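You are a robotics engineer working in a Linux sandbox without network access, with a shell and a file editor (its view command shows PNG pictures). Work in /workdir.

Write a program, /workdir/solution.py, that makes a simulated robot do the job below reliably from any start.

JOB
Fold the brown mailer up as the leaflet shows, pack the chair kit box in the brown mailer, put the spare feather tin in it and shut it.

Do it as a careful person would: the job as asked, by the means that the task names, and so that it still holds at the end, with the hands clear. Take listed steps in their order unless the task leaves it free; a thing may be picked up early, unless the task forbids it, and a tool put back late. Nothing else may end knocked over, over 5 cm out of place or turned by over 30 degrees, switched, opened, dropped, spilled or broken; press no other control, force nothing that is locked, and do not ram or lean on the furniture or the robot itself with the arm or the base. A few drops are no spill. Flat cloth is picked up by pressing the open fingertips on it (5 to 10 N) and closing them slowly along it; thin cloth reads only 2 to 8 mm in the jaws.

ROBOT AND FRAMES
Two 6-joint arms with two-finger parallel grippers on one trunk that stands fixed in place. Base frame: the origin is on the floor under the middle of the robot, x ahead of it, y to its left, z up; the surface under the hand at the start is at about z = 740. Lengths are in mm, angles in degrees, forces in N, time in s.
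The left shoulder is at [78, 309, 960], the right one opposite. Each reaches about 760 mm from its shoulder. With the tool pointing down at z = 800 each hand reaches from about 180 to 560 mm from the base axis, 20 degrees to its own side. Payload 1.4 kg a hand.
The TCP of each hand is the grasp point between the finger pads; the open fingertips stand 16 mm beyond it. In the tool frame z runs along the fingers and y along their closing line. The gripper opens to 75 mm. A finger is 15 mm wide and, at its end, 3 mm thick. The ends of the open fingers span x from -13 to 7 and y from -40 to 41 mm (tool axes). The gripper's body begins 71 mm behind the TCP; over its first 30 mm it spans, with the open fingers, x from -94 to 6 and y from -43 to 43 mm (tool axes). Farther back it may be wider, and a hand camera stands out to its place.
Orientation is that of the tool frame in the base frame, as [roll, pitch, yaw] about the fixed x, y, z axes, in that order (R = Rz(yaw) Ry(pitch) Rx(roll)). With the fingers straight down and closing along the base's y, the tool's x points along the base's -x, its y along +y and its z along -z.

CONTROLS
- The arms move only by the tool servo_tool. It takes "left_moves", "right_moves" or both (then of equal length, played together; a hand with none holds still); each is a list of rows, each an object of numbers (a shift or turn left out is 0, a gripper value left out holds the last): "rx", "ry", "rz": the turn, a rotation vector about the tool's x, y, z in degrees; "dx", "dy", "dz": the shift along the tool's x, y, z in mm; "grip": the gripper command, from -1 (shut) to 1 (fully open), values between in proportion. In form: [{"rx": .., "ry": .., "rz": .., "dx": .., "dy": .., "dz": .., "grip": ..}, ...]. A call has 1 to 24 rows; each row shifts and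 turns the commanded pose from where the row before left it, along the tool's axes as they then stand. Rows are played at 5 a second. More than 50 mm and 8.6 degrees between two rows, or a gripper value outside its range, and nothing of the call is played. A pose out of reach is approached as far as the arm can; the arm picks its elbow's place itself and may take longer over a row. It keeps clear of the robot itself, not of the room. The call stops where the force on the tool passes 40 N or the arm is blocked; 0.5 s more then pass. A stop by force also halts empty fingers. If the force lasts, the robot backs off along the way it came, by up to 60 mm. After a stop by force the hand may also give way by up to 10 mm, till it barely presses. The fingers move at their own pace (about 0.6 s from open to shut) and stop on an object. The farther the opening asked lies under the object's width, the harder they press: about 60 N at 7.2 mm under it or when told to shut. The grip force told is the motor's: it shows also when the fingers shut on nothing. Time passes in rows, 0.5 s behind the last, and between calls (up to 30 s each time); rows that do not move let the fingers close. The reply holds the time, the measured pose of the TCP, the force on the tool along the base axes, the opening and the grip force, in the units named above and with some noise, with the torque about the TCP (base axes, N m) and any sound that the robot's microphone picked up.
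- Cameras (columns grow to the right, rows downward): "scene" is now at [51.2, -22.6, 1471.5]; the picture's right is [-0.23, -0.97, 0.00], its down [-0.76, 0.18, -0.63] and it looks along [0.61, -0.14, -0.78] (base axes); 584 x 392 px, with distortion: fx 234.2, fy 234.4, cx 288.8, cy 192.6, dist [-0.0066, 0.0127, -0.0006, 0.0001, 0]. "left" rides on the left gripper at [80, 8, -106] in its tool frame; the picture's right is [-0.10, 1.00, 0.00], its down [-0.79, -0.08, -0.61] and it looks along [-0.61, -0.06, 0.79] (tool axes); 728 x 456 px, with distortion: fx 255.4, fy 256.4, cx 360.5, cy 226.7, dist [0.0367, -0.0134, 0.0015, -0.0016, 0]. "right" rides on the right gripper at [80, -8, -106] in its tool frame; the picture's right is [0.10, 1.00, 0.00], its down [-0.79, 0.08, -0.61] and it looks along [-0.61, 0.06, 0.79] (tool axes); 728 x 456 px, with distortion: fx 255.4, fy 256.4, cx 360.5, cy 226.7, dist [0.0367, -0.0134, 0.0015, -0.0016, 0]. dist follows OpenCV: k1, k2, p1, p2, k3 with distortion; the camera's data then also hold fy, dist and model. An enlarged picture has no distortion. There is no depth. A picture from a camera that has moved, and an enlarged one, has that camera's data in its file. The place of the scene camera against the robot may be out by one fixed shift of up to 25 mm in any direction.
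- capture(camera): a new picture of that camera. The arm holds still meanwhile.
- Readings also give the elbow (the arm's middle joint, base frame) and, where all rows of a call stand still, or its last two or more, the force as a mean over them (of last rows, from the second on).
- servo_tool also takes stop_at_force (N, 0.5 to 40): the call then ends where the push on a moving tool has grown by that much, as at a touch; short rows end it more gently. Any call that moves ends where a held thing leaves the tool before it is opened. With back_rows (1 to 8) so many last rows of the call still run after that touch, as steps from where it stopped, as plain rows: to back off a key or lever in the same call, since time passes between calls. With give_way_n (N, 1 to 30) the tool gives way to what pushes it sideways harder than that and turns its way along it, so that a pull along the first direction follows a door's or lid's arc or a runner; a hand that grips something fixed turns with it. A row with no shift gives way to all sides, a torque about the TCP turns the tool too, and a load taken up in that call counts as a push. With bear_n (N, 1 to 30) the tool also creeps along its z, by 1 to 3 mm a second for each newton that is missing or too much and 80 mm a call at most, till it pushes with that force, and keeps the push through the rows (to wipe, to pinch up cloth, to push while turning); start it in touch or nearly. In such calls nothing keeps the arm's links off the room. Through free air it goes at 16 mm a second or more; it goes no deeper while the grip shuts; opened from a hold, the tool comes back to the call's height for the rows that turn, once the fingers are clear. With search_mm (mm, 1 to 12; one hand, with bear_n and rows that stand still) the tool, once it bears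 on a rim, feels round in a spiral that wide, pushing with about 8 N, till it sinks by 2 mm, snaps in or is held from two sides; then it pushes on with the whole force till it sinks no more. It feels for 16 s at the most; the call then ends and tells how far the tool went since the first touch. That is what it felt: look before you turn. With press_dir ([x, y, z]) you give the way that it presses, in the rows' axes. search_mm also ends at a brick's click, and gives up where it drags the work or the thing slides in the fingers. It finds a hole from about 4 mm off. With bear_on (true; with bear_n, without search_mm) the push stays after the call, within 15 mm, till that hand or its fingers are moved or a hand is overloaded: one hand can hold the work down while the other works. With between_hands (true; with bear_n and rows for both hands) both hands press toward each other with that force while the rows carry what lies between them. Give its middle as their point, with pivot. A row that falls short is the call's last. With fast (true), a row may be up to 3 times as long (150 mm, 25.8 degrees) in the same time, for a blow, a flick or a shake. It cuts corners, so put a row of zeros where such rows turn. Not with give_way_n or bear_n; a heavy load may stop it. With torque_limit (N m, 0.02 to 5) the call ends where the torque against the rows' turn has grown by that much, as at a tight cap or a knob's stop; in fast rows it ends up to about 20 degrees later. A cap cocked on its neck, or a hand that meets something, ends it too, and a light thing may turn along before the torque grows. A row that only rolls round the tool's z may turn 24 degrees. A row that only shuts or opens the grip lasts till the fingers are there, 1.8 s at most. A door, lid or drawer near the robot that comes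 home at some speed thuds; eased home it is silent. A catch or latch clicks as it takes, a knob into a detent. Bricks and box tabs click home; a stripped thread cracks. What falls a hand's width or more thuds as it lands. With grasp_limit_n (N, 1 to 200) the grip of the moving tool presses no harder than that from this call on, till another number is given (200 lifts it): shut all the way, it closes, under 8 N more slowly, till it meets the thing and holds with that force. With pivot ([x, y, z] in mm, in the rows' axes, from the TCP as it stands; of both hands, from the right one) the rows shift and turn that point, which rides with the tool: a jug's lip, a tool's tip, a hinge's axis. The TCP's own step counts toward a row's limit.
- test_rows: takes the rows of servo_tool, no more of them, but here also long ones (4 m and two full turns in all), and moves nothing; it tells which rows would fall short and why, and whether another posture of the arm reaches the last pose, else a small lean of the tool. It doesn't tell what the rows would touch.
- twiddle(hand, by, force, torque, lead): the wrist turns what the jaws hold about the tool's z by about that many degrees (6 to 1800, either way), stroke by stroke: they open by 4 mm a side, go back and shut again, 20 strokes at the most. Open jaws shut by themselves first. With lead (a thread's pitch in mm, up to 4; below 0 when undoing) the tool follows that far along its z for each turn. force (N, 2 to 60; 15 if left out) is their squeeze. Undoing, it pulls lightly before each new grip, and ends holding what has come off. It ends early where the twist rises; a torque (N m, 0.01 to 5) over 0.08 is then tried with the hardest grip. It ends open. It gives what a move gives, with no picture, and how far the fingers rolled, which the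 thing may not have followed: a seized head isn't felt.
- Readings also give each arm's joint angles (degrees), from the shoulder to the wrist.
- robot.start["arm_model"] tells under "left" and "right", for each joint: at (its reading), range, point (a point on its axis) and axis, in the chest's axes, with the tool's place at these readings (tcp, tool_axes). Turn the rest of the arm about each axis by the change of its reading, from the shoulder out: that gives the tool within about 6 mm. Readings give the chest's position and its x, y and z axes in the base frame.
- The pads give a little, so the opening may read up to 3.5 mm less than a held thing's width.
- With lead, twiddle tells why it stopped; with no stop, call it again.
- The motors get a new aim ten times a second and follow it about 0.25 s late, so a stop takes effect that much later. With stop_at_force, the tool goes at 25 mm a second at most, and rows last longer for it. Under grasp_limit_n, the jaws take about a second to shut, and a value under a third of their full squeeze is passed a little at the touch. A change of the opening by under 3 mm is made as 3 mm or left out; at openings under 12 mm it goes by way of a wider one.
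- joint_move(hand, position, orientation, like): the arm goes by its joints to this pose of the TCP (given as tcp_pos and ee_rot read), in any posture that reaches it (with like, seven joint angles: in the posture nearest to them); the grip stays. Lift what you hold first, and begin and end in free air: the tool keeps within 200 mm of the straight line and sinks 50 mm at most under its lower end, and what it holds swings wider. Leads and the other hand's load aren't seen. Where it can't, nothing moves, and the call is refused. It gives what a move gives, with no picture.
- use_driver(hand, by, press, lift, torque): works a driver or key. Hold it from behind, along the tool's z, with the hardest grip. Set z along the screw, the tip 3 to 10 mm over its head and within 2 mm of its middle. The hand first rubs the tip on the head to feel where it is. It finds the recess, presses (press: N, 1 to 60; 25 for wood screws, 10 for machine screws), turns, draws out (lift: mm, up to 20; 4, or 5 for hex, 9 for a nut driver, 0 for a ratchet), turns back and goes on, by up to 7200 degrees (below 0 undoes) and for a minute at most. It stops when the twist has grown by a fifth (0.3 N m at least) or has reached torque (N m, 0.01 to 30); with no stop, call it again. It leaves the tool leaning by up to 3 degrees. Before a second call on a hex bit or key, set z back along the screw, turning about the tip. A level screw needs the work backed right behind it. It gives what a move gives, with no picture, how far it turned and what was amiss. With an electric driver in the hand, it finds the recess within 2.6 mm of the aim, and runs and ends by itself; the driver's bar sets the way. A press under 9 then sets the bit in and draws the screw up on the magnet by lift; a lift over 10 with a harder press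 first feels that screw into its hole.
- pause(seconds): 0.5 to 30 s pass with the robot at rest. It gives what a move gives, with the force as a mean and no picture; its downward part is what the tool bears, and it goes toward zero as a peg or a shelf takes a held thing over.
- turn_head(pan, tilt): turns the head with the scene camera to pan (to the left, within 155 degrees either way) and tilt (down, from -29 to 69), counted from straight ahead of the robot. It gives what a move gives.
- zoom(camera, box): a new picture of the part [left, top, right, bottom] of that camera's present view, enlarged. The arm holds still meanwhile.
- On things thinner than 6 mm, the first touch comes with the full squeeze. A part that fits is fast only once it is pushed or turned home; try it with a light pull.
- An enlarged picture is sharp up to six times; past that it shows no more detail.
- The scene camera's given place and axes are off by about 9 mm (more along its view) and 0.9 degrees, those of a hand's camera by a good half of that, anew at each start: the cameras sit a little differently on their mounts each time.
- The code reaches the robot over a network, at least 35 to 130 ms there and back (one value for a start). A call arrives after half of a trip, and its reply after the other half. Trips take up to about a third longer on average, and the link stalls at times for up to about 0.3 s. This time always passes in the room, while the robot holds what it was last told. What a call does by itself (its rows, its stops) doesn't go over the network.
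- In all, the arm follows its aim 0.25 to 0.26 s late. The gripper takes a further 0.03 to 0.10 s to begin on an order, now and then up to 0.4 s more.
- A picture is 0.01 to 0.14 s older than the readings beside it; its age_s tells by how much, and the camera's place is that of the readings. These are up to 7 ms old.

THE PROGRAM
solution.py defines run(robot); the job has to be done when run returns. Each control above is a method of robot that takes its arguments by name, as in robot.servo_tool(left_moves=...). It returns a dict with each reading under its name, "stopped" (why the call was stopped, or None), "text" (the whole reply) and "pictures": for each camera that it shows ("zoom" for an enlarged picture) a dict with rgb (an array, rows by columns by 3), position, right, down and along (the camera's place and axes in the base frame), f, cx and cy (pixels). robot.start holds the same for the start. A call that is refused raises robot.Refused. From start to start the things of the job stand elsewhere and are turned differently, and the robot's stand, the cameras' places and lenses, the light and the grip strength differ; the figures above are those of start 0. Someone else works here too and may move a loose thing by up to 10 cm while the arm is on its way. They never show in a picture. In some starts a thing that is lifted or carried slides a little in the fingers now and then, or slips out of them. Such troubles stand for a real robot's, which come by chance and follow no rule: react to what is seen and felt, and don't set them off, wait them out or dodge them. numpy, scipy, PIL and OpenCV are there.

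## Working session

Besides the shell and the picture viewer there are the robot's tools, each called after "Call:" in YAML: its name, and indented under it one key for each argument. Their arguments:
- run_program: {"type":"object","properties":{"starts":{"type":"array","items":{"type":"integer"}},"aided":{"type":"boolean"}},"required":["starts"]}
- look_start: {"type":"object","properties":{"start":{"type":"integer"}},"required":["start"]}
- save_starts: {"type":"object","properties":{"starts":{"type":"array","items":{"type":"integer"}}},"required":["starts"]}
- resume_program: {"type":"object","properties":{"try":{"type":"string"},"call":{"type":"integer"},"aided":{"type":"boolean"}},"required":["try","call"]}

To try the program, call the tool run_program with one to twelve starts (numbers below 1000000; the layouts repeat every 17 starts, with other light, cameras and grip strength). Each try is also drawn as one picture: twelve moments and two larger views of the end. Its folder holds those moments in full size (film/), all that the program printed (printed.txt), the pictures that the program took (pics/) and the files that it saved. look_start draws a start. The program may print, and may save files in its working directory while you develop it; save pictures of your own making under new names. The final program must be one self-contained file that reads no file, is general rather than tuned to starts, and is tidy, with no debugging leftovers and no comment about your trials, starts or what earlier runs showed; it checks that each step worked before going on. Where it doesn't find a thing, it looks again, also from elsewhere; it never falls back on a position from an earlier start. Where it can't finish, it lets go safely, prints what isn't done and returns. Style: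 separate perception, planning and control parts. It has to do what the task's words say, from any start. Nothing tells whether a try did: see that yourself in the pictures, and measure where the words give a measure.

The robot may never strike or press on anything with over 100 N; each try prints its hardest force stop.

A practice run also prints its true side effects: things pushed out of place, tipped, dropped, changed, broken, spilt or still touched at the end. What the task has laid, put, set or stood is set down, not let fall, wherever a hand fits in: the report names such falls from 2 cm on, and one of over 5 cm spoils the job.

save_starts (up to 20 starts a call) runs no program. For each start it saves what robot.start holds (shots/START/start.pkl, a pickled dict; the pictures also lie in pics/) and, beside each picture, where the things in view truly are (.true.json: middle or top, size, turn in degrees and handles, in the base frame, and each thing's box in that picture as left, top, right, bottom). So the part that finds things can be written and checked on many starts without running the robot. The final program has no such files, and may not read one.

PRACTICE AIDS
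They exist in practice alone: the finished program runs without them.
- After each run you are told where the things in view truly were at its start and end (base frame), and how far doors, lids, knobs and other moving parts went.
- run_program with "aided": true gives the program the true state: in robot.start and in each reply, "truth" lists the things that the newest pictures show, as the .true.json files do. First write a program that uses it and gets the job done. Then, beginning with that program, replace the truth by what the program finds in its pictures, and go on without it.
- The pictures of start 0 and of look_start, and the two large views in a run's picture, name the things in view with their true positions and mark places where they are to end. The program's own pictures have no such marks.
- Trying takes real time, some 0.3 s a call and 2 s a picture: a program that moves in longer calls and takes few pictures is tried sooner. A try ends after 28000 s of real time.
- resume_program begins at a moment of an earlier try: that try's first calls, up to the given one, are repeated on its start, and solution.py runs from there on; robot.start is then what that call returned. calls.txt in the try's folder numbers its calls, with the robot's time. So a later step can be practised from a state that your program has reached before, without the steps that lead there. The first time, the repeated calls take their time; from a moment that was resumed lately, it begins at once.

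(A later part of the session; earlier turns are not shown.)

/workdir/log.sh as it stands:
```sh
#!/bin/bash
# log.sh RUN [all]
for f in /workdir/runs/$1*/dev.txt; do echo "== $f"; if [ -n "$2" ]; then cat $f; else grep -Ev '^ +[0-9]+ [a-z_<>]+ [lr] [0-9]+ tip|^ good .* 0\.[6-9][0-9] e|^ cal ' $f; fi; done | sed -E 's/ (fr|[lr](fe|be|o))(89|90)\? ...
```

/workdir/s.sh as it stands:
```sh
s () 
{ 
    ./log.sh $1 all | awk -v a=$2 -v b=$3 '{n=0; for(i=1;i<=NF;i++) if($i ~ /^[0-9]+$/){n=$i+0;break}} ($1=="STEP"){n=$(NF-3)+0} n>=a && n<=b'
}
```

```bash
cd /workdir; . s.sh; s 106_start45 90 112; echo; s 106_start45 263 285; echo; s 106_start47 76 100; echo; s 106_start47 198 218
```

```text
 90 crack_front_wall r 9 tip [-86 -62 1] lead [-17 4 -24] 4.4 F [1 0 19] w 70.0
 91 crack_front_wall r 6 tip [-86 -62 2] lead [-17 3 -24] 4.5 F [0 -2 20] w 62.3
 92 crack_front_wall r 2 tip [-86 -62 2] lead [-17 3 -24] 4.5 F [-1 -0 18] w 62.3
 93 crack_front_wall r 7 tip [-82 -62 14] lead [2 -7 -32] 3.6 F [-4 0 19] w 62.0
 >> 95 right hand out of reach, approached as far as the arm can: row 1 (row 1: the arm can't take that pose from this posture; short by 0.0 mm and 5.0 degrees)
 95 crack_front_wall r 2 tip [-86 -58 18] lead [-0 -0 -0] 0.0 F [0 0 2] w 69.5
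TROUBLE 95 the right hand fell short ['crack_front_wall', 'grip', 'play', 'play']
 recover 95
 96 back_off r 10 tip [-59 -80 50] lead [-4 9 37] 0.5 F [-0 -2 -2] w 74.6
 look 97 0.72:183 [323 -392 7] e[0.5 -0.4 0.7] fr13(6)
 98 park r 5 tip [-99 -120 205] lead [-6 7 37] 0.4 F [-2 4 -2] w 74.6
 99 park r 2 tip [-106 -113 242] lead [1 -0 1] 0.4 F [-0 1 -2] w 74.6
 look 100 0.75:241 [323 -392 7] e[0.5 -0.4 0.7] fr3(6)
 good 101 kit [366 220 -1] 0.93 e[-2.8 -1.7 0.7]
 good 101 tin [361 -20 0] 0.84 e[-2.2 -0.7 0 ]
STEP 2 fold the front wall up call 101 t=157.2 real 175 
 102 approach r 5 tip [-87 -63 46] lead [1 3 -3] 0.3 F [0 -2 -0] w 70.6
 look 103 0.75:201 [323 -392 7] e[0.5 -0.4 0.7] fr3(6)
 104 crack_front_wall r 9 tip [-88 -64 1] lead [-15 6 -24] 4.5 F [3 -2 20] w 70.4
 105 crack_front_wall r 6 tip [-87 -64 2] lead [-17 6 -24] 4.6 F [-1 -3 19] w 62.9
 106 crack_front_wall r 2 tip [-87 -63 1] lead [-16 5 -24] 4.5 F [-0 -3 19] w 61.8
 107 crack_front_wall r 7 tip [-83 -64 14] lead [3 -5 -33] 3.4 F [-1 -1 18] w 61.8
 >> 109 right hand out of reach, approached as far as the arm can: row 1 (row 1: the arm can't take that pose from this posture; short by 0.0 mm and 4.0 degrees)
 109 crack_front_wall r 2 tip [-88 -58 19] lead [-0 0 0] 0.0 F [-2 1 2] w 70.0
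TROUBLE 109 the right hand fell short ['crack_front_wall', 'grip', 'play', 'play']
 recover 109
 110 back_off r 10 tip [-62 -81 50] lead [-3 10 38] 0.8 F [-1 -1 -2] w 75.0
 look 111 0.74:199 [327 -391 7] e[0.3 0 -0.3] fr13(9)
 112 park r 5 tip [-105 -122 205] lead [-4 8 38] 1.4 F [2 -4 2] w 75.0

 look 263 0.58:148/0.57:150/0.50:129 [363 -135 -3] e[-0.7 -0.6 -0 ] ba88 li6(3) lbe-26(-30) lw-11(-14) 
STEP 6 lock the right wall call 263 t=590.8 real 656 
 take 263 ('left', 'front', 62, 26, 0)
 carry 263 [369 -136 2]
 264 carry l 8 tip [-51 58 34] lead [-13 21 -26] 5.3 F [-0 -1 8] w 2.4
 look 265 0.58:162 [367 -137 1] e[-0.5 -1 1 ] ba86 li6(3) lfe-2 lbe-26(-39) lw-11(-14) rfe88 rw4?
 266 approach r 10 tip [82 -102 74] lead [2 -4 -6] 0.4 F [3 -1 1] w 0.0
 267 set_back_wall_upright r 9 tip [55 -85 53] lead [-11 -3 -2] 3.3 F [5 -0 -1] w 0.0
 269 set_back_wall_upright r 9 tip [85 -114 89] lead [2 -4 -5] 0.4 F [-10 3 1] w 0.0
 look 270 0.55:133 [367 -137 1] e[-0.3 0 0.7] ba92 li6(3) lfe-2 lbe-26(-35) lw-11(-14) rfe88 rw4(0)
 271 approach r 6 tip [-11 -258 24] lead [3 -4 -0] 0.7 F [3 -3 -2] w 0.0
 272 fold_side l 7 tip [-54 66 48] lead [2 5 2] 1.5 F [-1 -1 -2] w 2.4
 273 fold_side r 7 tip [-11 -217 11] lead [3 -4 -2] 0.6 F [4 -6 -4] w 0.0
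 274 fold_side l 9 tip [-51 63 34] lead [-10 21 -26] 5.1 F [-1 1 9] w 2.4
 look 275 0.44:115 [367 -135 2] e[0.3 -0.6 0.3] ba90 li4 lfe-2 lbe-26(-38) lw-11(-14) rfe88 ro4(8) rt0(4) ri0(4) rw4?
 277 fold_side r 38 tip [-13 -93 45] lead [-1 2 -8] 1.3 F [-7 -2 6] w 23.1
 >> 278 stopped in row 14 (right hand): the held thing left the tool; the commanded pose is now the measured one
 >> 279 stopped in row 2 (right hand): the held thing left the tool; the commanded pose is now the measured one
 279 fold_side l 4 tip [-51 61 36] lead [0 0 0] 0.0 F [-1 0 -0] w 2.4
 279 fold_side r 14 tip [3 -101 21] lead [0 0 0] 0.0 F [0 -1 1] w 10.6
TROUBLE 279 the left hand was stopped: stopped in row 2 (right hand): the held thing left the tool; the commanded pose is now the measured one ['move', 'move', 'play', 'play', 'pla
 recover 279
 280 back_off r 10 tip [-34 -101 83] lead [1 1 2] 0.3 F [1 -1 -3] w 32.8
 281 let_go l 23 tip [-69 69 84] lead [-0 -2 3] 0.8 F [0 0 -3] w 71.9
 look 282 0.30:35 [373 -133 1] e[2.3 1.6 0.5] fr67(81) ba90 li5 lbe-26? lw-11(-14) rfe99(90) ro4(90) rt0(70) ri0(109)
 283 park l 2 tip [-77 64 144] lead [-0 -2 3] 0.6 F [1 1 -2] w 71.9
 284 park l 19 tip [-151 670 247] lead [1 1 0] 0.1 F [2 3 1] w 71.9
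 285 park r 9 tip [-148 -382 242] lead [2 -0 -0] 0.3 F [-3 7 -4] w 32.8

 76 crack_front_wall r 2 tip [-88 -36 1] lead [-36 14 -22] 7.9 F [-2 -2 24] w 62.2
 77 crack_front_wall r 7 tip [-81 -37 15] lead [-6 0 -31] 2.0 F [-2 -2 20] w 62.0
 79 crack_front_wall r 2 tip [-84 -37 16] lead [-3 0 -33] 1.9 F [0 -1 22] w 69.4
 80 crack_front_wall r 4 tip [-87 -34 8] lead [2 -1 2] 0.8 F [-0 -0 -2] w 70.0
 81 crack_front_wall r 8 tip [-87 -36 2] lead [-37 14 -22] 7.8 F [-2 -2 25] w 70.0
 >> 82 stopped in row 2 (right hand): the force on the tool passed its limit at 40 N (the readings are from after the stop); the commanded pose is now the measured one
 82 crack_front_wall r 6 tip [-83 -35 4] lead [-0 -0 0] 0.0 F [1 -1 -0] w 67.0
TROUBLE 82 the right hand was stopped: stopped in row 2 (right hand): the force on the tool passed its limit at 40 N (the readings are from after the stop); the commanded pose is n
 recover 82
 83 back_off r 10 tip [-87 -34 75] lead [2 -1 4] 0.8 F [0 1 -1] w 74.8
 look 84 0.76:175 [310 -112 47] e[0.2 -0.3 0.5] fr-1(7)
 85 park r 9 tip [-365 -181 247] lead [-3 -4 -3] 0.7 F [1 5 -3] w 74.8
 look 86 0.76:226 [310 -112 47] e[0.2 -0.3 0.5] fr1(7)
 good 87 kit [372 298 -69] 0.88 e[0.3 0.5 -0.7]
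 good 87 tin [316 186 0] 0.79 e[-0.1 -0.3 -0 ]
STEP 2 fold the front wall up call 87 t=135.4 real 151 
 88 approach r 10 tip [-86 -36 39] lead [1 1 3] 0.8 F [3 -3 -0] w 70.0
 look 89 0.78:168 [310 -112 47] e[0.2 -0.3 0.5] fr1(7)
 90 crack_front_wall r 11 tip [-89 -35 1] lead [-35 14 -22] 7.4 F [-3 -1 26] w 69.6
 91 crack_front_wall r 6 tip [-88 -34 1] lead [-36 12 -22] 7.7 F [-1 -2 26] w 62.8
 92 crack_front_wall r 2 tip [-88 -34 1] lead [-36 12 -22] 7.7 F [-1 -1 25] w 62.8
 93 crack_front_wall r 7 tip [-81 -36 15] lead [-6 -0 -31] 2.0 F [-2 -1 23] w 62.2
 95 crack_front_wall r 2 tip [-85 -36 17] lead [-2 -0 -33] 1.6 F [2 -2 23] w 69.4
 96 crack_front_wall r 4 tip [-89 -36 6] lead [3 1 4] 1.3 F [2 -0 0] w 70.2
 97 crack_front_wall r 8 tip [-90 -35 1] lead [-34 14 -22] 7.4 F [-2 -3 26] w 70.0
 >> 98 stopped in row 5 (right hand): the force on the tool passed its limit at 40 N (the readings are from after the stop); the commanded pose is now the measured one
 98 crack_front_wall r 6 tip [-85 -34 4] lead [0 0 0] 0.0 F [1 -0 1] w 60.4
TROUBLE 98 the right hand was stopped: stopped in row 5 (right hand): the force on the tool passed its limit at 40 N (the readings are from after the stop); the commanded pose is n
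 recover 98
 99 back_off r 10 tip [-88 -34 75] lead [1 -0 4] 1.0 F [-0 -0 -2] w 75.0
 look 100 0.74:170 [312 -108 47] e[0.3 -0.5 0.5] fr15(10)

 look 198 0.61:176/0.61:177/0.49:142 [355 -134 -7] e[0.3 -0.3 0.3] ba84 tu-2 lbe-38 lw-4(1) rfe88 rbe88
STEP 6 lock the right wall call 198 t=451.7 real 499 
 199 approach r 10 tip [86 -108 65] lead [-1 2 2] 1.2 F [-9 1 2] w 0.0
 200 set_back_wall_upright r 10 tip [55 -89 42] lead [-12 2 8] 3.3 F [7 -2 -2] w 0.0
 202 set_back_wall_upright r 9 tip [87 -117 77] lead [2 -1 5] 1.3 F [-1 1 -1] w 0.0
 look 203 0.59:136 [355 -135 -8] e[0.3 -0.1 -0.6] ba94 tu-2? lbe-38 lw-4(1) rfe88 rbe88
 204 approach r 6 tip [-10 -262 22] lead [2 0 2] 1.5 F [1 1 1] w 0.0
 205 fold_side l 7 tip [-56 70 46] lead [-2 -3 3] 0.9 F [5 -5 -1] w 2.2
 206 fold_side r 7 tip [-9 -224 5] lead [1 3 4] 1.3 F [1 -3 -0] w 0.0
 207 fold_side l 10 tip [-54 67 36] lead [-16 12 -28] 4.2 F [-1 3 11] w 2.2
 look 208 0.56:135 [355 -129 -7] e[0.2 -0.1 0 ] ba92 tu-2? lbe-38 lw-4(1) rfe88 rbe88? ro5 rt0(3) ri0
 210 fold_side r 38 tip [-8 -92 37] lead [-6 1 0] 2.0 F [-4 -3 4] w 22.4
 211 fold_side r 14 tip [4 -100 12] lead [-2 -0 3] 1.2 F [1 1 2] w 9.2
 212 fold_side r 3 tip [4 -100 12] lead [-2 -1 3] 1.1 F [-0 1 2] w 8.6
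 213 fold_side r 12 tip [5 -105 12] lead [-2 -6 1] 4.7 F [-2 -6 10] w 24.4
 >> 214 right hand out of reach, approached as far as the arm can: row 8 (row 8: the arm would meet the robot's body; short by 3.0 mm and 0.0 degrees)
 214 fold_side r 10 tip [-29 -99 60] lead [0 0 -0] 0.0 F [2 -0 -2] w 40.4
TROUBLE 214 the right hand fell short ['move', 'move', 'play', 'play']
 recover 214
 >> 215 right hand out of reach, approached as far as the arm can: row 6 (row 6: the arm would meet the robot's body; short by 13.0 mm and 0.0 degrees)
 215 back_off r 10 tip [-30 -99 61] lead [0 0 0] 0.0 F [2 -0 -0] w 62.4
 216 let_go l 24 tip [-73 63 86] lead [-1 -4 1] 0.5 F [-1 -0 -1] w 72.0
 look 217 0.46:41 [360 -130 -7] e[0.4 0.6 0 ] fr70(82) ba89 li4(0) tu-2? lbe-38? lw-4(1) rfe88 rbe88 ro5(90) rt0(80) ri0(99)
 218 park l 2 tip [-78 63 146] lead [-2 -5 1] 0.6 F [-0 0 -3] w 72.0
```

```bash
cd /workdir; sed -n 236,361p src/b_see.py; sed -n 135,292p src/a_model.py
```

```text
# ---------------------------------------------------------------- the mailer while it is folded

def card_samples():
    """Points on the rim of both faces of every panel: panel, place, outward normal and the crease they lie on."""
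    names, rows = list(PANELS), []
    for index, (name, panel) in enumerate(PANELS.items()):
        for point, normal in zip(*edge_samples(panel.outline, 8, 5)):
            crease = -1
            for other, part in PANELS.items():
                if part.parent and name in (other, part.parent) and abs((point - part.hinge) @ np.cross(part.axis, Z)) < 0.2:
                    crease = names.index(other)
            rows += [(index, point + depth * Z, normal, crease) for depth in (0, CARD)]
    return [np.array(column) for column in zip(*rows)]


CARD_SAMPLES = card_samples()
DIRECTIONS = 12


class Evidence:
    """What one picture says for or against a guess at the mailer's place and hinge angles."""

    def __init__(self, view, hiding, table_corner):
        height, width = view.light.shape
        self.view, self.clear = view, np.ones((height, width), np.float32)
        for points, radii in hiding:
            depths = (points - view.pose[0]) @ view.pose[1][:, 2]
            for pixel, depth, radius in zip(view.project(points), depths, radii):
                if depth > 45:
                    cv2.circle(self.clear, (int(pixel[0]), int(pixel[1])), int((radius + 9) * view.picture['f'] / depth), 0, -1)
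        self.table = np.clip(1.5 - 3 * view.brown, 0, 1) * np.clip(view.light * 5 - 1.5, 0, 1)
        self.card = np.clip(3 * view.brown - 1, 0, 1)
        # The floor is as brown as the card, so only brown that lies over the table counts against an outline.
        top = view.project(mesh(*zip(table_corner + 10, table_corner + TABLE_SIZE - 10), [TABLE_Z])[[0, 1, 3, 2]])
        self.stray_card = self.card * cv2.fillPoly(np.zeros((height, width), np.uint8), [top.astype(np.int32)], 1)
        layers = cv2.GaussianBlur(np.dstack([np.log(view.light), 0.3 * view.brown]), (0, 0), 0.8)
        dy, dx = np.gradient(layers, axis=(0, 1))
        pixels, ridges = np.float32(np.mgrid[:height, :width][::-1].transpose(1, 2, 0)), []
        for angle in np.arange(DIRECTIONS) * 180 / DIRECTIONS:
            c, s = np.float32(cosd(angle)), np.float32(sind(angle))
            across, along = norm(dx * c + dy * s), norm(dy * c - dx * s)
            beside = [cv2.remap(across, pixels + np.float32([k * c, k * s]), None, cv2.INTER_LINEAR) for k in (-1, 1)]
            ridges.append((across >= np.maximum(*beside)) * (along < 0.5 * across) * across ** 2 / (across ** 2 + 0.025 ** 2))
        self.ridges = {blur: np.array([np.minimum(cv2.GaussianBlur(r, (0, 0), blur) * 2.5 * blur, 1) for r in ridges])
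                       for blur in (2.5, 1.1)}

    def rim(self, spot, angles):
        """The rim samples in the mailer's frame for a batch of guesses, and how each should look."""
        panel, local, outward, crease = CARD_SAMPLES
        count = max([np.size(a) for a in angles.values()] + [1])
        poses = panel_poses({name: np.broadcast_to(angles.get(name, 0), count) for name in PANELS})
        p = np.stack([np.broadcast_to(pose[0], (count, 3)) for pose in poses.values()], 1).astype(np.float32)
        R = np.stack([np.broadcast_to(pose[1], (count, 3, 3)) for pose in poses.values()], 1).astype(np.float32)
        eye = apply(inverse(on_table(spot)), self.view.pose[0][None])[0].astype(np.float32)
        points, out = p[:, panel] + turn(R[:, panel], np.float32(local)), turn(R[:, panel], np.float32(outward))
        face = R[..., 2][:, panel] * np.float32(np.sign(local[:, 2:] - CARD / 2))
        face_seen, cut_seen = ((eye - points) * face).sum(-1) > 0, ((eye - points) * out).sum(-1) > 0
        bend = np.stack([np.broadcast_to(np.abs(angles.get(name, 0)), count) for name in PANELS], 1)[:, crease]
        weight = (face_seen | cut_seen) * np.where(crease < 0, 1, np.clip(bend / 40 - 0.4, 0, 1))
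        own_eye = turn(tr(R), eye - p)[:, :, None]
        ray = (points[:, None] - p[:, :, None]) @ R - own_eye
        t = (CARD / 2 - own_eye[..., 2]) / (ray[..., 2] + 1e-6)
        miss = beside_outline(own_eye[..., :2] + t[..., None] * ray[..., :2])
        other = np.arange(len(PANELS))[:, None] != panel
        weight = weight * ~(other & (miss < 0.5) & (t > 0) & (t < 1)).any(1)
        backed = (other & (miss < 3.5) & (t > 0)).any(1) | (crease >= 0) & face_seen
        rim = face_seen != cut_seen
        return points, np.cross(face, out), np.where(face_seen[..., None], out, face), weight, rim, backed

    def support(self, place, samples, blur):
        """How well the picture bears out these samples with the mailer at that pose, and the most that it could."""
        points, tangent, away, weight, rim, backed = samples
        pixels, along, outward = (self.view.project(apply(place, points + d)) for d in (0, tangent, away))
        along = along - pixels
        length = norm(along) + 1e-6
        across = np.stack([-along[..., 1], along[..., 0]], -1) / length[..., None]
        across = across * np.sign(((outward - pixels) * across).sum(-1))[..., None]
        direction = np.round(np.arctan2(across[..., 1], across[..., 0]) * DIRECTIONS / np.pi).astype(int) % DIRECTIONS
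        ridges, height = self.ridges[blur], len(self.clear)
        edge = sample(ridges.reshape(-1, ridges.shape[2]), pixels + direction[..., None] * [0, height])
        inside, outside = (pixels + k * (blur + 1.4) * across for k in (-1, 1))
        table_out = sample(self.table, outside)
        score = np.where(rim, 1, 0.4) * (edge - 0.3) - sample(self.table, inside) \
            + np.where(rim & ~backed, table_out * sample(self.card, inside) - 0.6 * sample(self.stray_card, outside), -0.5 * table_out * ~rim)
        weight = weight * sample(self.clear, pixels) * np.minimum(length / np.median(length), 1)
        return np.nansum(score * weight, -1), np.nansum((np.where(rim, 0.7, 0.28) + (rim & ~backed)) * weight, -1)


Track = namedtuple('Track', 'score fit spot angles')


def track_mailer(picture, spot, angles, loose, slack):
    """Refines the mailer's spot (within slack: mm, degrees) and the loose hinges (name: degrees either way)."""
    first_spot, first, angles = spot, dict(angles), dict(angles)

    def slide(reach, step, blur):
        spots = spot + mesh(*(np.arange(-np.ceil(r / s), np.ceil(r / s) + 1) * s for r, s in zip(reach, step)))
        samples = picture.rim(spot, angles)
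        keep = np.flatnonzero(samples[3][0] > 0)[::min(1 + len(spots) // 700, 6)]
        samples = [a[0, keep] for a in samples]
        score = np.concatenate([picture.support(on_table(part), samples, blur)[0] for part in np.array_split(spots, 1 + len(spots) // 500)])
        return spots[np.argmax(score - (((spots - first_spot) / [slack[0], slack[0], slack[1]]) ** 2).sum(1))]

    def swing(mix, offsets, blur):
        guesses = {name: angles.get(name, 0) + mix.get(name, 0) * offsets for name in PANELS}
        score = picture.support(on_table(spot), picture.rim(spot, guesses), blur)[0]
        score = score - 3 * sum(((guesses[name] - first.get(name, 0)) / loose[name]) ** 2 for name in mix)
        best = np.argmax(np.where(np.minimum(guesses['front'], guesses['back']) < -3, -np.inf, score))
        angles.update({name: guesses[name][best] for name in mix})

    mixes = [{name: 1} for name in PANELS if name in loose]
    mixes += [{parent: 1, child: ratio} for parent, child, ratio in (('back', 'lid', -1.4), ('back', 'lid', -1), ('lid', 'tuck', -1))
              if parent in loose and child in loose]
    coarse = np.clip(slack[0] / 12, 3, 11)
    spot = slide((slack[0], slack[0], slack[1]), (coarse, coarse, coarse / 2), 2.5)
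    for blur, share in ((2.5, 1), (2.5, 0.5), (1.1, 0.8), (1.1, 0)):
        for mix in mixes:
            name = next(iter(mix))
            step = {'back': 0.4, 'lid': 0.5}.get(name, 1) * blur * len(mix)
            n = max(4, int(loose[name] * share / step))
            swing(mix, np.arange(-n, n + 1) * step, blur)
        spot = slide(vec(2, 2, 1) * (blur - 0.3), vec(1, 1, 0.4) * (blur - 0.3), blur)
    (score,), (most,) = picture.support(on_table(spot), picture.rim(spot, angles), 1.1)
    return Track(score, score / (most + 20), spot, angles)
PLATE = mesh(range(60, 161, 20), range(-420, 421, 20), [856])
UPPER_ARM, FOREARM = 264, np.hypot(245, 60)
Posture = namedtuple('Posture', 'p R joints axes')


def shoulder(hand):
    return vec(60, 300 * SIDE[hand], 960)


def forward(hand, q):
    """The tool's pose and the joints' places and axes; q may be an array of joint vectors."""
    s = SIDE[hand]
    R1 = rot(Z, -s * q[..., 0])
    R2, R3 = R1 @ rot(Y, q[..., 1]), R1 @ rot(Y, q[..., 1] + q[..., 2] - 90)
    R4 = R3 @ rot(Y, q[..., 3])
    R5 = R4 @ rot(Z, s * (q[..., 4] - 90))
    R = R5 @ rot(X, -s * q[..., 5]) @ TOOL_AXES
    p2 = shoulder(hand) + R1 @ [20, 0, 0]
    p3 = p2 + R2 @ [0, 0, UPPER_ARM]
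    p4 = p3 + R3 @ [245, 0, 60]
    p5 = p4 + R4 @ [74, 0, 0]
    pitch = R1[..., 1]
    return Posture(p5 + R @ FLANGE, R, np.stack([p2 - R1 @ [20, 0, 0], p2, p3, p4, p5, p5], -2),
                   np.stack([-s * R1[..., 2], pitch, pitch, pitch, s * R4[..., 2], -s * R5[..., 0]], -2))


def solve(hand, pose):
    """Joint angles for a pose; beyond reach the arm is stretched, which JOINT_RANGE rules out."""
    s, (p, R) = SIDE[hand], pose
    w = p - R @ FLANGE - shoulder(hand)
    pan = np.degrees(np.arctan2(w[..., 1], w[..., 0]))
    z = turn(rot(Z, -pan), R[..., 2])
    yaw = np.degrees(np.arcsin(np.clip(z[..., 1], -1, 1)))
    dip = np.degrees(np.arctan2(-z[..., 2], z[..., 0]))
    out, up = np.hypot(w[..., 0], w[..., 1]) - 20 - 74 * cosd(dip), w[..., 2] + 74 * sind(dip)
    d = np.hypot(out, up)
    inner = np.degrees(np.arccos(np.clip((UPPER_ARM ** 2 + FOREARM ** 2 - d * d) / (2 * UPPER_ARM * FOREARM), -1, 1)))
    lift = np.degrees(np.arccos(np.clip((UPPER_ARM ** 2 + d * d - FOREARM ** 2) / (2 * UPPER_ARM * d), -1, 1)))
    q2 = np.degrees(np.arctan2(out, up)) - lift
    q3 = 180 - inner + np.degrees(np.arctan2(60, 245))
    roll = tr(rot(Z, pan) @ rot(Y, dip) @ rot(Z, yaw)) @ R @ TOOL_AXES.T
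    q6 = -s * np.degrees(np.arctan2(roll[..., 2, 1], roll[..., 1, 1]))
    return np.stack([-s * pan, q2, q3, wrap(dip - q2 - q3 + 90), 90 + s * yaw, q6], -1)


def joint_margin(q):
    return np.minimum(q - JOINT_RANGE[:, 0], JOINT_RANGE[:, 1] - q).min(-1)


def levers(posture, point):
    """How a point of the tool moves with each joint, in metres per radian."""
    return np.cross(posture.axes, point[..., None, :] - posture.joints) / 1000


def gravity_torque(posture):
    J, torque = posture.joints, 0
    links = [(1.47, (J[..., 1, :] + J[..., 2, :]) / 2), (0.98, (J[..., 2, :] + J[..., 3, :]) / 2),
             (0.47, (J[..., 3, :] + J[..., 4, :]) / 2), (0.4, J[..., 4, :]), (0.7, posture.p + posture.R @ [-40, 0, -85])]
    for last, (mass, centre) in enumerate(links, 1):
        torque = torque - 9.81 * mass * levers(posture, centre)[..., 2] * (np.arange(6) <= last)
    return torque


def pressing(hand, q, contact, force):
    """The joint aim at which the soft arm, held at q, pushes with that force at the tool's point."""
    posture = forward(hand, q)
    return q + np.degrees(turn(levers(posture, posture.p + posture.R @ contact), force) / JOINT_STIFFNESS)


class Calibration:
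    """Where a hand and its camera truly are at given joint readings."""
    # Joint offsets, sag per N m, play, the camera's mount (shift, turn) and the arm's base (shift, turn).
    USUAL = np.array([[0] * 6, [0, .06, .06, .4, .3, .05], [0] * 6, [0] * 6, [0] * 6], float)
    SPREAD = np.array([[1, 1, 1, 2.5, 2.5, 2.5], [.01, .05, .05, .3, .3, .3], [.01, .15, .15, .3, .3, .3],
                       [4, 4, 4, .5, .5, .5], [25, 25, 25, 1.2, 1.2, 1.2]], float)
    MIDDLE = vec(350, -100, TABLE_Z)

    def __init__(self, hand, values=USUAL):
        self.hand, self.values, self.fitted = hand, values, values is not self.USUAL
        R = from_rvec(values[4, 3:])
        self.base = self.MIDDLE - R @ self.MIDDLE + values[4, :3], R

    def posture(self, q):
        g = gravity_torque(forward(self.hand, q))
        raw = forward(self.hand, q + self.values[0] + self.values[1] * g + self.values[2] * np.tanh(g / .05))
        return Posture(*chain(self.base, raw[:2]), apply(self.base, raw.joints), raw.axes @ self.base[1].T)

    def joints_for(self, pose):
        """The joint readings at which the tool truly is at this pose."""
        goal = solve(self.hand, chain(inverse(self.base), pose))
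        q = goal - self.values[0]
        for _ in range(2):
            g = gravity_torque(forward(self.hand, q))
            q = goal - self.values[0] - self.values[1] * g - self.values[2] * np.tanh(g / .05)
        return q

    def camera(self, q, mount):
        """The hand camera's pose, given its nominal pose in the tool frame."""
        return chain(self.posture(q)[:2], (mount[0] + self.values[3, :3], from_rvec(self.values[3, 3:]) @ mount[1]))


def skin(corners, step):
    """Points spread over the convex hull of the corners."""
    corners, points = np.array(corners, float), []
    for a, b, c in corners[ConvexHull(corners).simplices]:
        n = int(max(norm(b - a), norm(c - a), norm(c - b)) / step) + 1
        i, j = np.mgrid[:n + 1, :n + 1]
        points.append(a + np.outer(i[i + j <= n] / n, b - a) + np.outer(j[i + j <= n] / n, c - a))
    points = np.vstack([corners] + points)
    return np.vstack([corners, points[np.unique(np.round(points / step), axis=0, return_index=True)[1]]])


# Cross sections of a finger: z, the x of its back, its thickness.
FINGER_SECTIONS = [(16, -5, 2.5), (-11, -26, 7), (-32, -46, 15), (-43, -66, 19), (-49, -93, 22), (-65, -93, 25)]
FINGER_CORNERS = np.array([[(x, y, z) for x in (back, 6) for y in (0, thick)] for z, back, thick in FINGER_SECTIONS], float)
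BODY_CORNERS = np.array([(x, y, z) for x in (-94, 6) for y in (-43, 43) for z in (-65, -101)], float)
SKINS = {True: (np.vstack([skin(FINGER_CORNERS[i:i + 2].reshape(-1, 3), step) for i, step in enumerate((6, 8, 12, 14, 14))]),
                skin(BODY_CORNERS, 14)),
         False: (FINGER_CORNERS[[0, 1, 2, 4]].reshape(-1, 3), skin(BODY_CORNERS, 45))}
LINK_RADII = np.r_[[9] * 5, 21, [35] * 3, [39] * 3, [36] * 3, [38] * 8]
ARM_BALLS = 17


def link_balls(hand, posture):
    """Centres of the balls that stand for the camera, the wrist and the forearm."""
    def line(a, b, n):
        return np.moveaxis(np.linspace(a, b, n), 0, -2)
    elbow, wrist, hub = (posture.joints[..., i, :] for i in (2, 3, 4))
    pitch, motor, z = posture.axes[..., 3, :], posture.axes[..., 4, :] * SIDE[hand], posture.R[..., 2]
    camera = apply(posture, np.linspace([0, 0, -121], [86, 8 * SIDE[hand], -121], 6))
    return np.concatenate([camera, line(hub + 35 * motor, hub + 80 * motor, 3), line(wrist - 18 * pitch, wrist + 18 * pitch, 3),
                           line(hub - 10 * z, hub + 60 * z, 3), line(wrist, elbow, 8)], -2)


def arm_shape(hand, posture, width, fine=False):
    """Points and radii that cover the hand and the forearm."""
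    finger, body = SKINS[fine]
    finger = finger + Y * width / 2
    points = apply(posture, np.vstack([finger, finger * [1, -1, 1], body]))
    return np.concatenate([points, link_balls(hand, posture)], -2), np.r_[np.zeros(points.shape[-2]), LINK_RADII]


def trunk_gap(hand, q, width):
    """How far a joint aim stays from the zone that the robot keeps free around its own body."""
    points, radii = arm_shape(hand, forward(hand, q), width)
    points, radii = points[..., :-8, :], np.maximum(radii[:-8] - 6, 0)
    plate = box_gap(points - [0, 0, 824], [162, 431, 32])
    column = np.hypot(np.hypot(points[..., 0] - 35, np.abs(points[..., 1]) - 300),
                      np.maximum(np.abs(points[..., 2] - 921) - 71, 0)) - 80
    return (np.minimum(plate, column) - radii).min(-1) - 4


# ---------------------------------------------------------------- the mailer

CARD = 3.0
WALL = 65.0
Panel = namedtuple('Panel', 'outline parent hinge axis')
```

```bash
cd /workdir; grep -l joint_move runs/*/calls.txt | head; sed -n 1,36p src/a_model.py; sed -n 128,134p src/a_model.py; grep -n "^9[45] \|^9[45]:" runs/106_start45/calls.txt | cut -c1-600; sed -n 93,97p runs/106_start45/calls.txt | cut -c1-500
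```

```text
runs/004_start5/calls.txt
"""Folds a die-cut mailer, packs the kit box and the tin in it and shuts it.

The file has five parts: models, perception, planning, control and the job itself.
Lengths are in mm, angles in degrees and forces in N. A pose is a pair (point, rotation matrix).
The mailer's frame lies under the middle of its base: u (x) runs towards the lid, v (y) to the left.
"""
import re
from collections import Counter, namedtuple
from contextlib import suppress
from functools import partial
from itertools import product

import cv2
import numpy as np
from scipy import ndimage
from scipy.optimize import least_squares
from scipy.spatial import ConvexHull, cKDTree
from scipy.spatial.transform import Rotation

# ======================================================================================
# Models: geometry, the arms and the mailer
# ======================================================================================

X, Y, Z = np.eye(3)
WORLD = np.zeros(3), np.eye(3)
TABLE_Z = 740.0
SIDE = {'left': 1, 'right': -1}
OTHER = {'left': 'right', 'right': 'left'}


class Trouble(Exception):
    """A step could not be done as planned."""


class NoWay(Trouble):
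    """A good cannot be carried from where it lies to where it should go."""
# ---------------------------------------------------------------- arms

TIP = vec(0.5, 0, 16)
JOINT_RANGE = np.array([[-148, 173], [-88, 118], [26, 168], [-88, 88], [2, 178], [-118, 118]], float)
JOINT_STIFFNESS = vec(85, 70, 75, 18, 19, 20)
FLANGE = vec(44, 0, 166.3)
TOOL_AXES = np.array([[0, 0, 1], [0, 1, 0], [-1, 0, 0]], float)
94:94 148.8 s pause
95:95 151.1 s servo_tool
93 147.8 s servo_tool
94 148.8 s pause
95 151.1 s servo_tool
96 153.9 s servo_tool
97 153.9 s zoom
```

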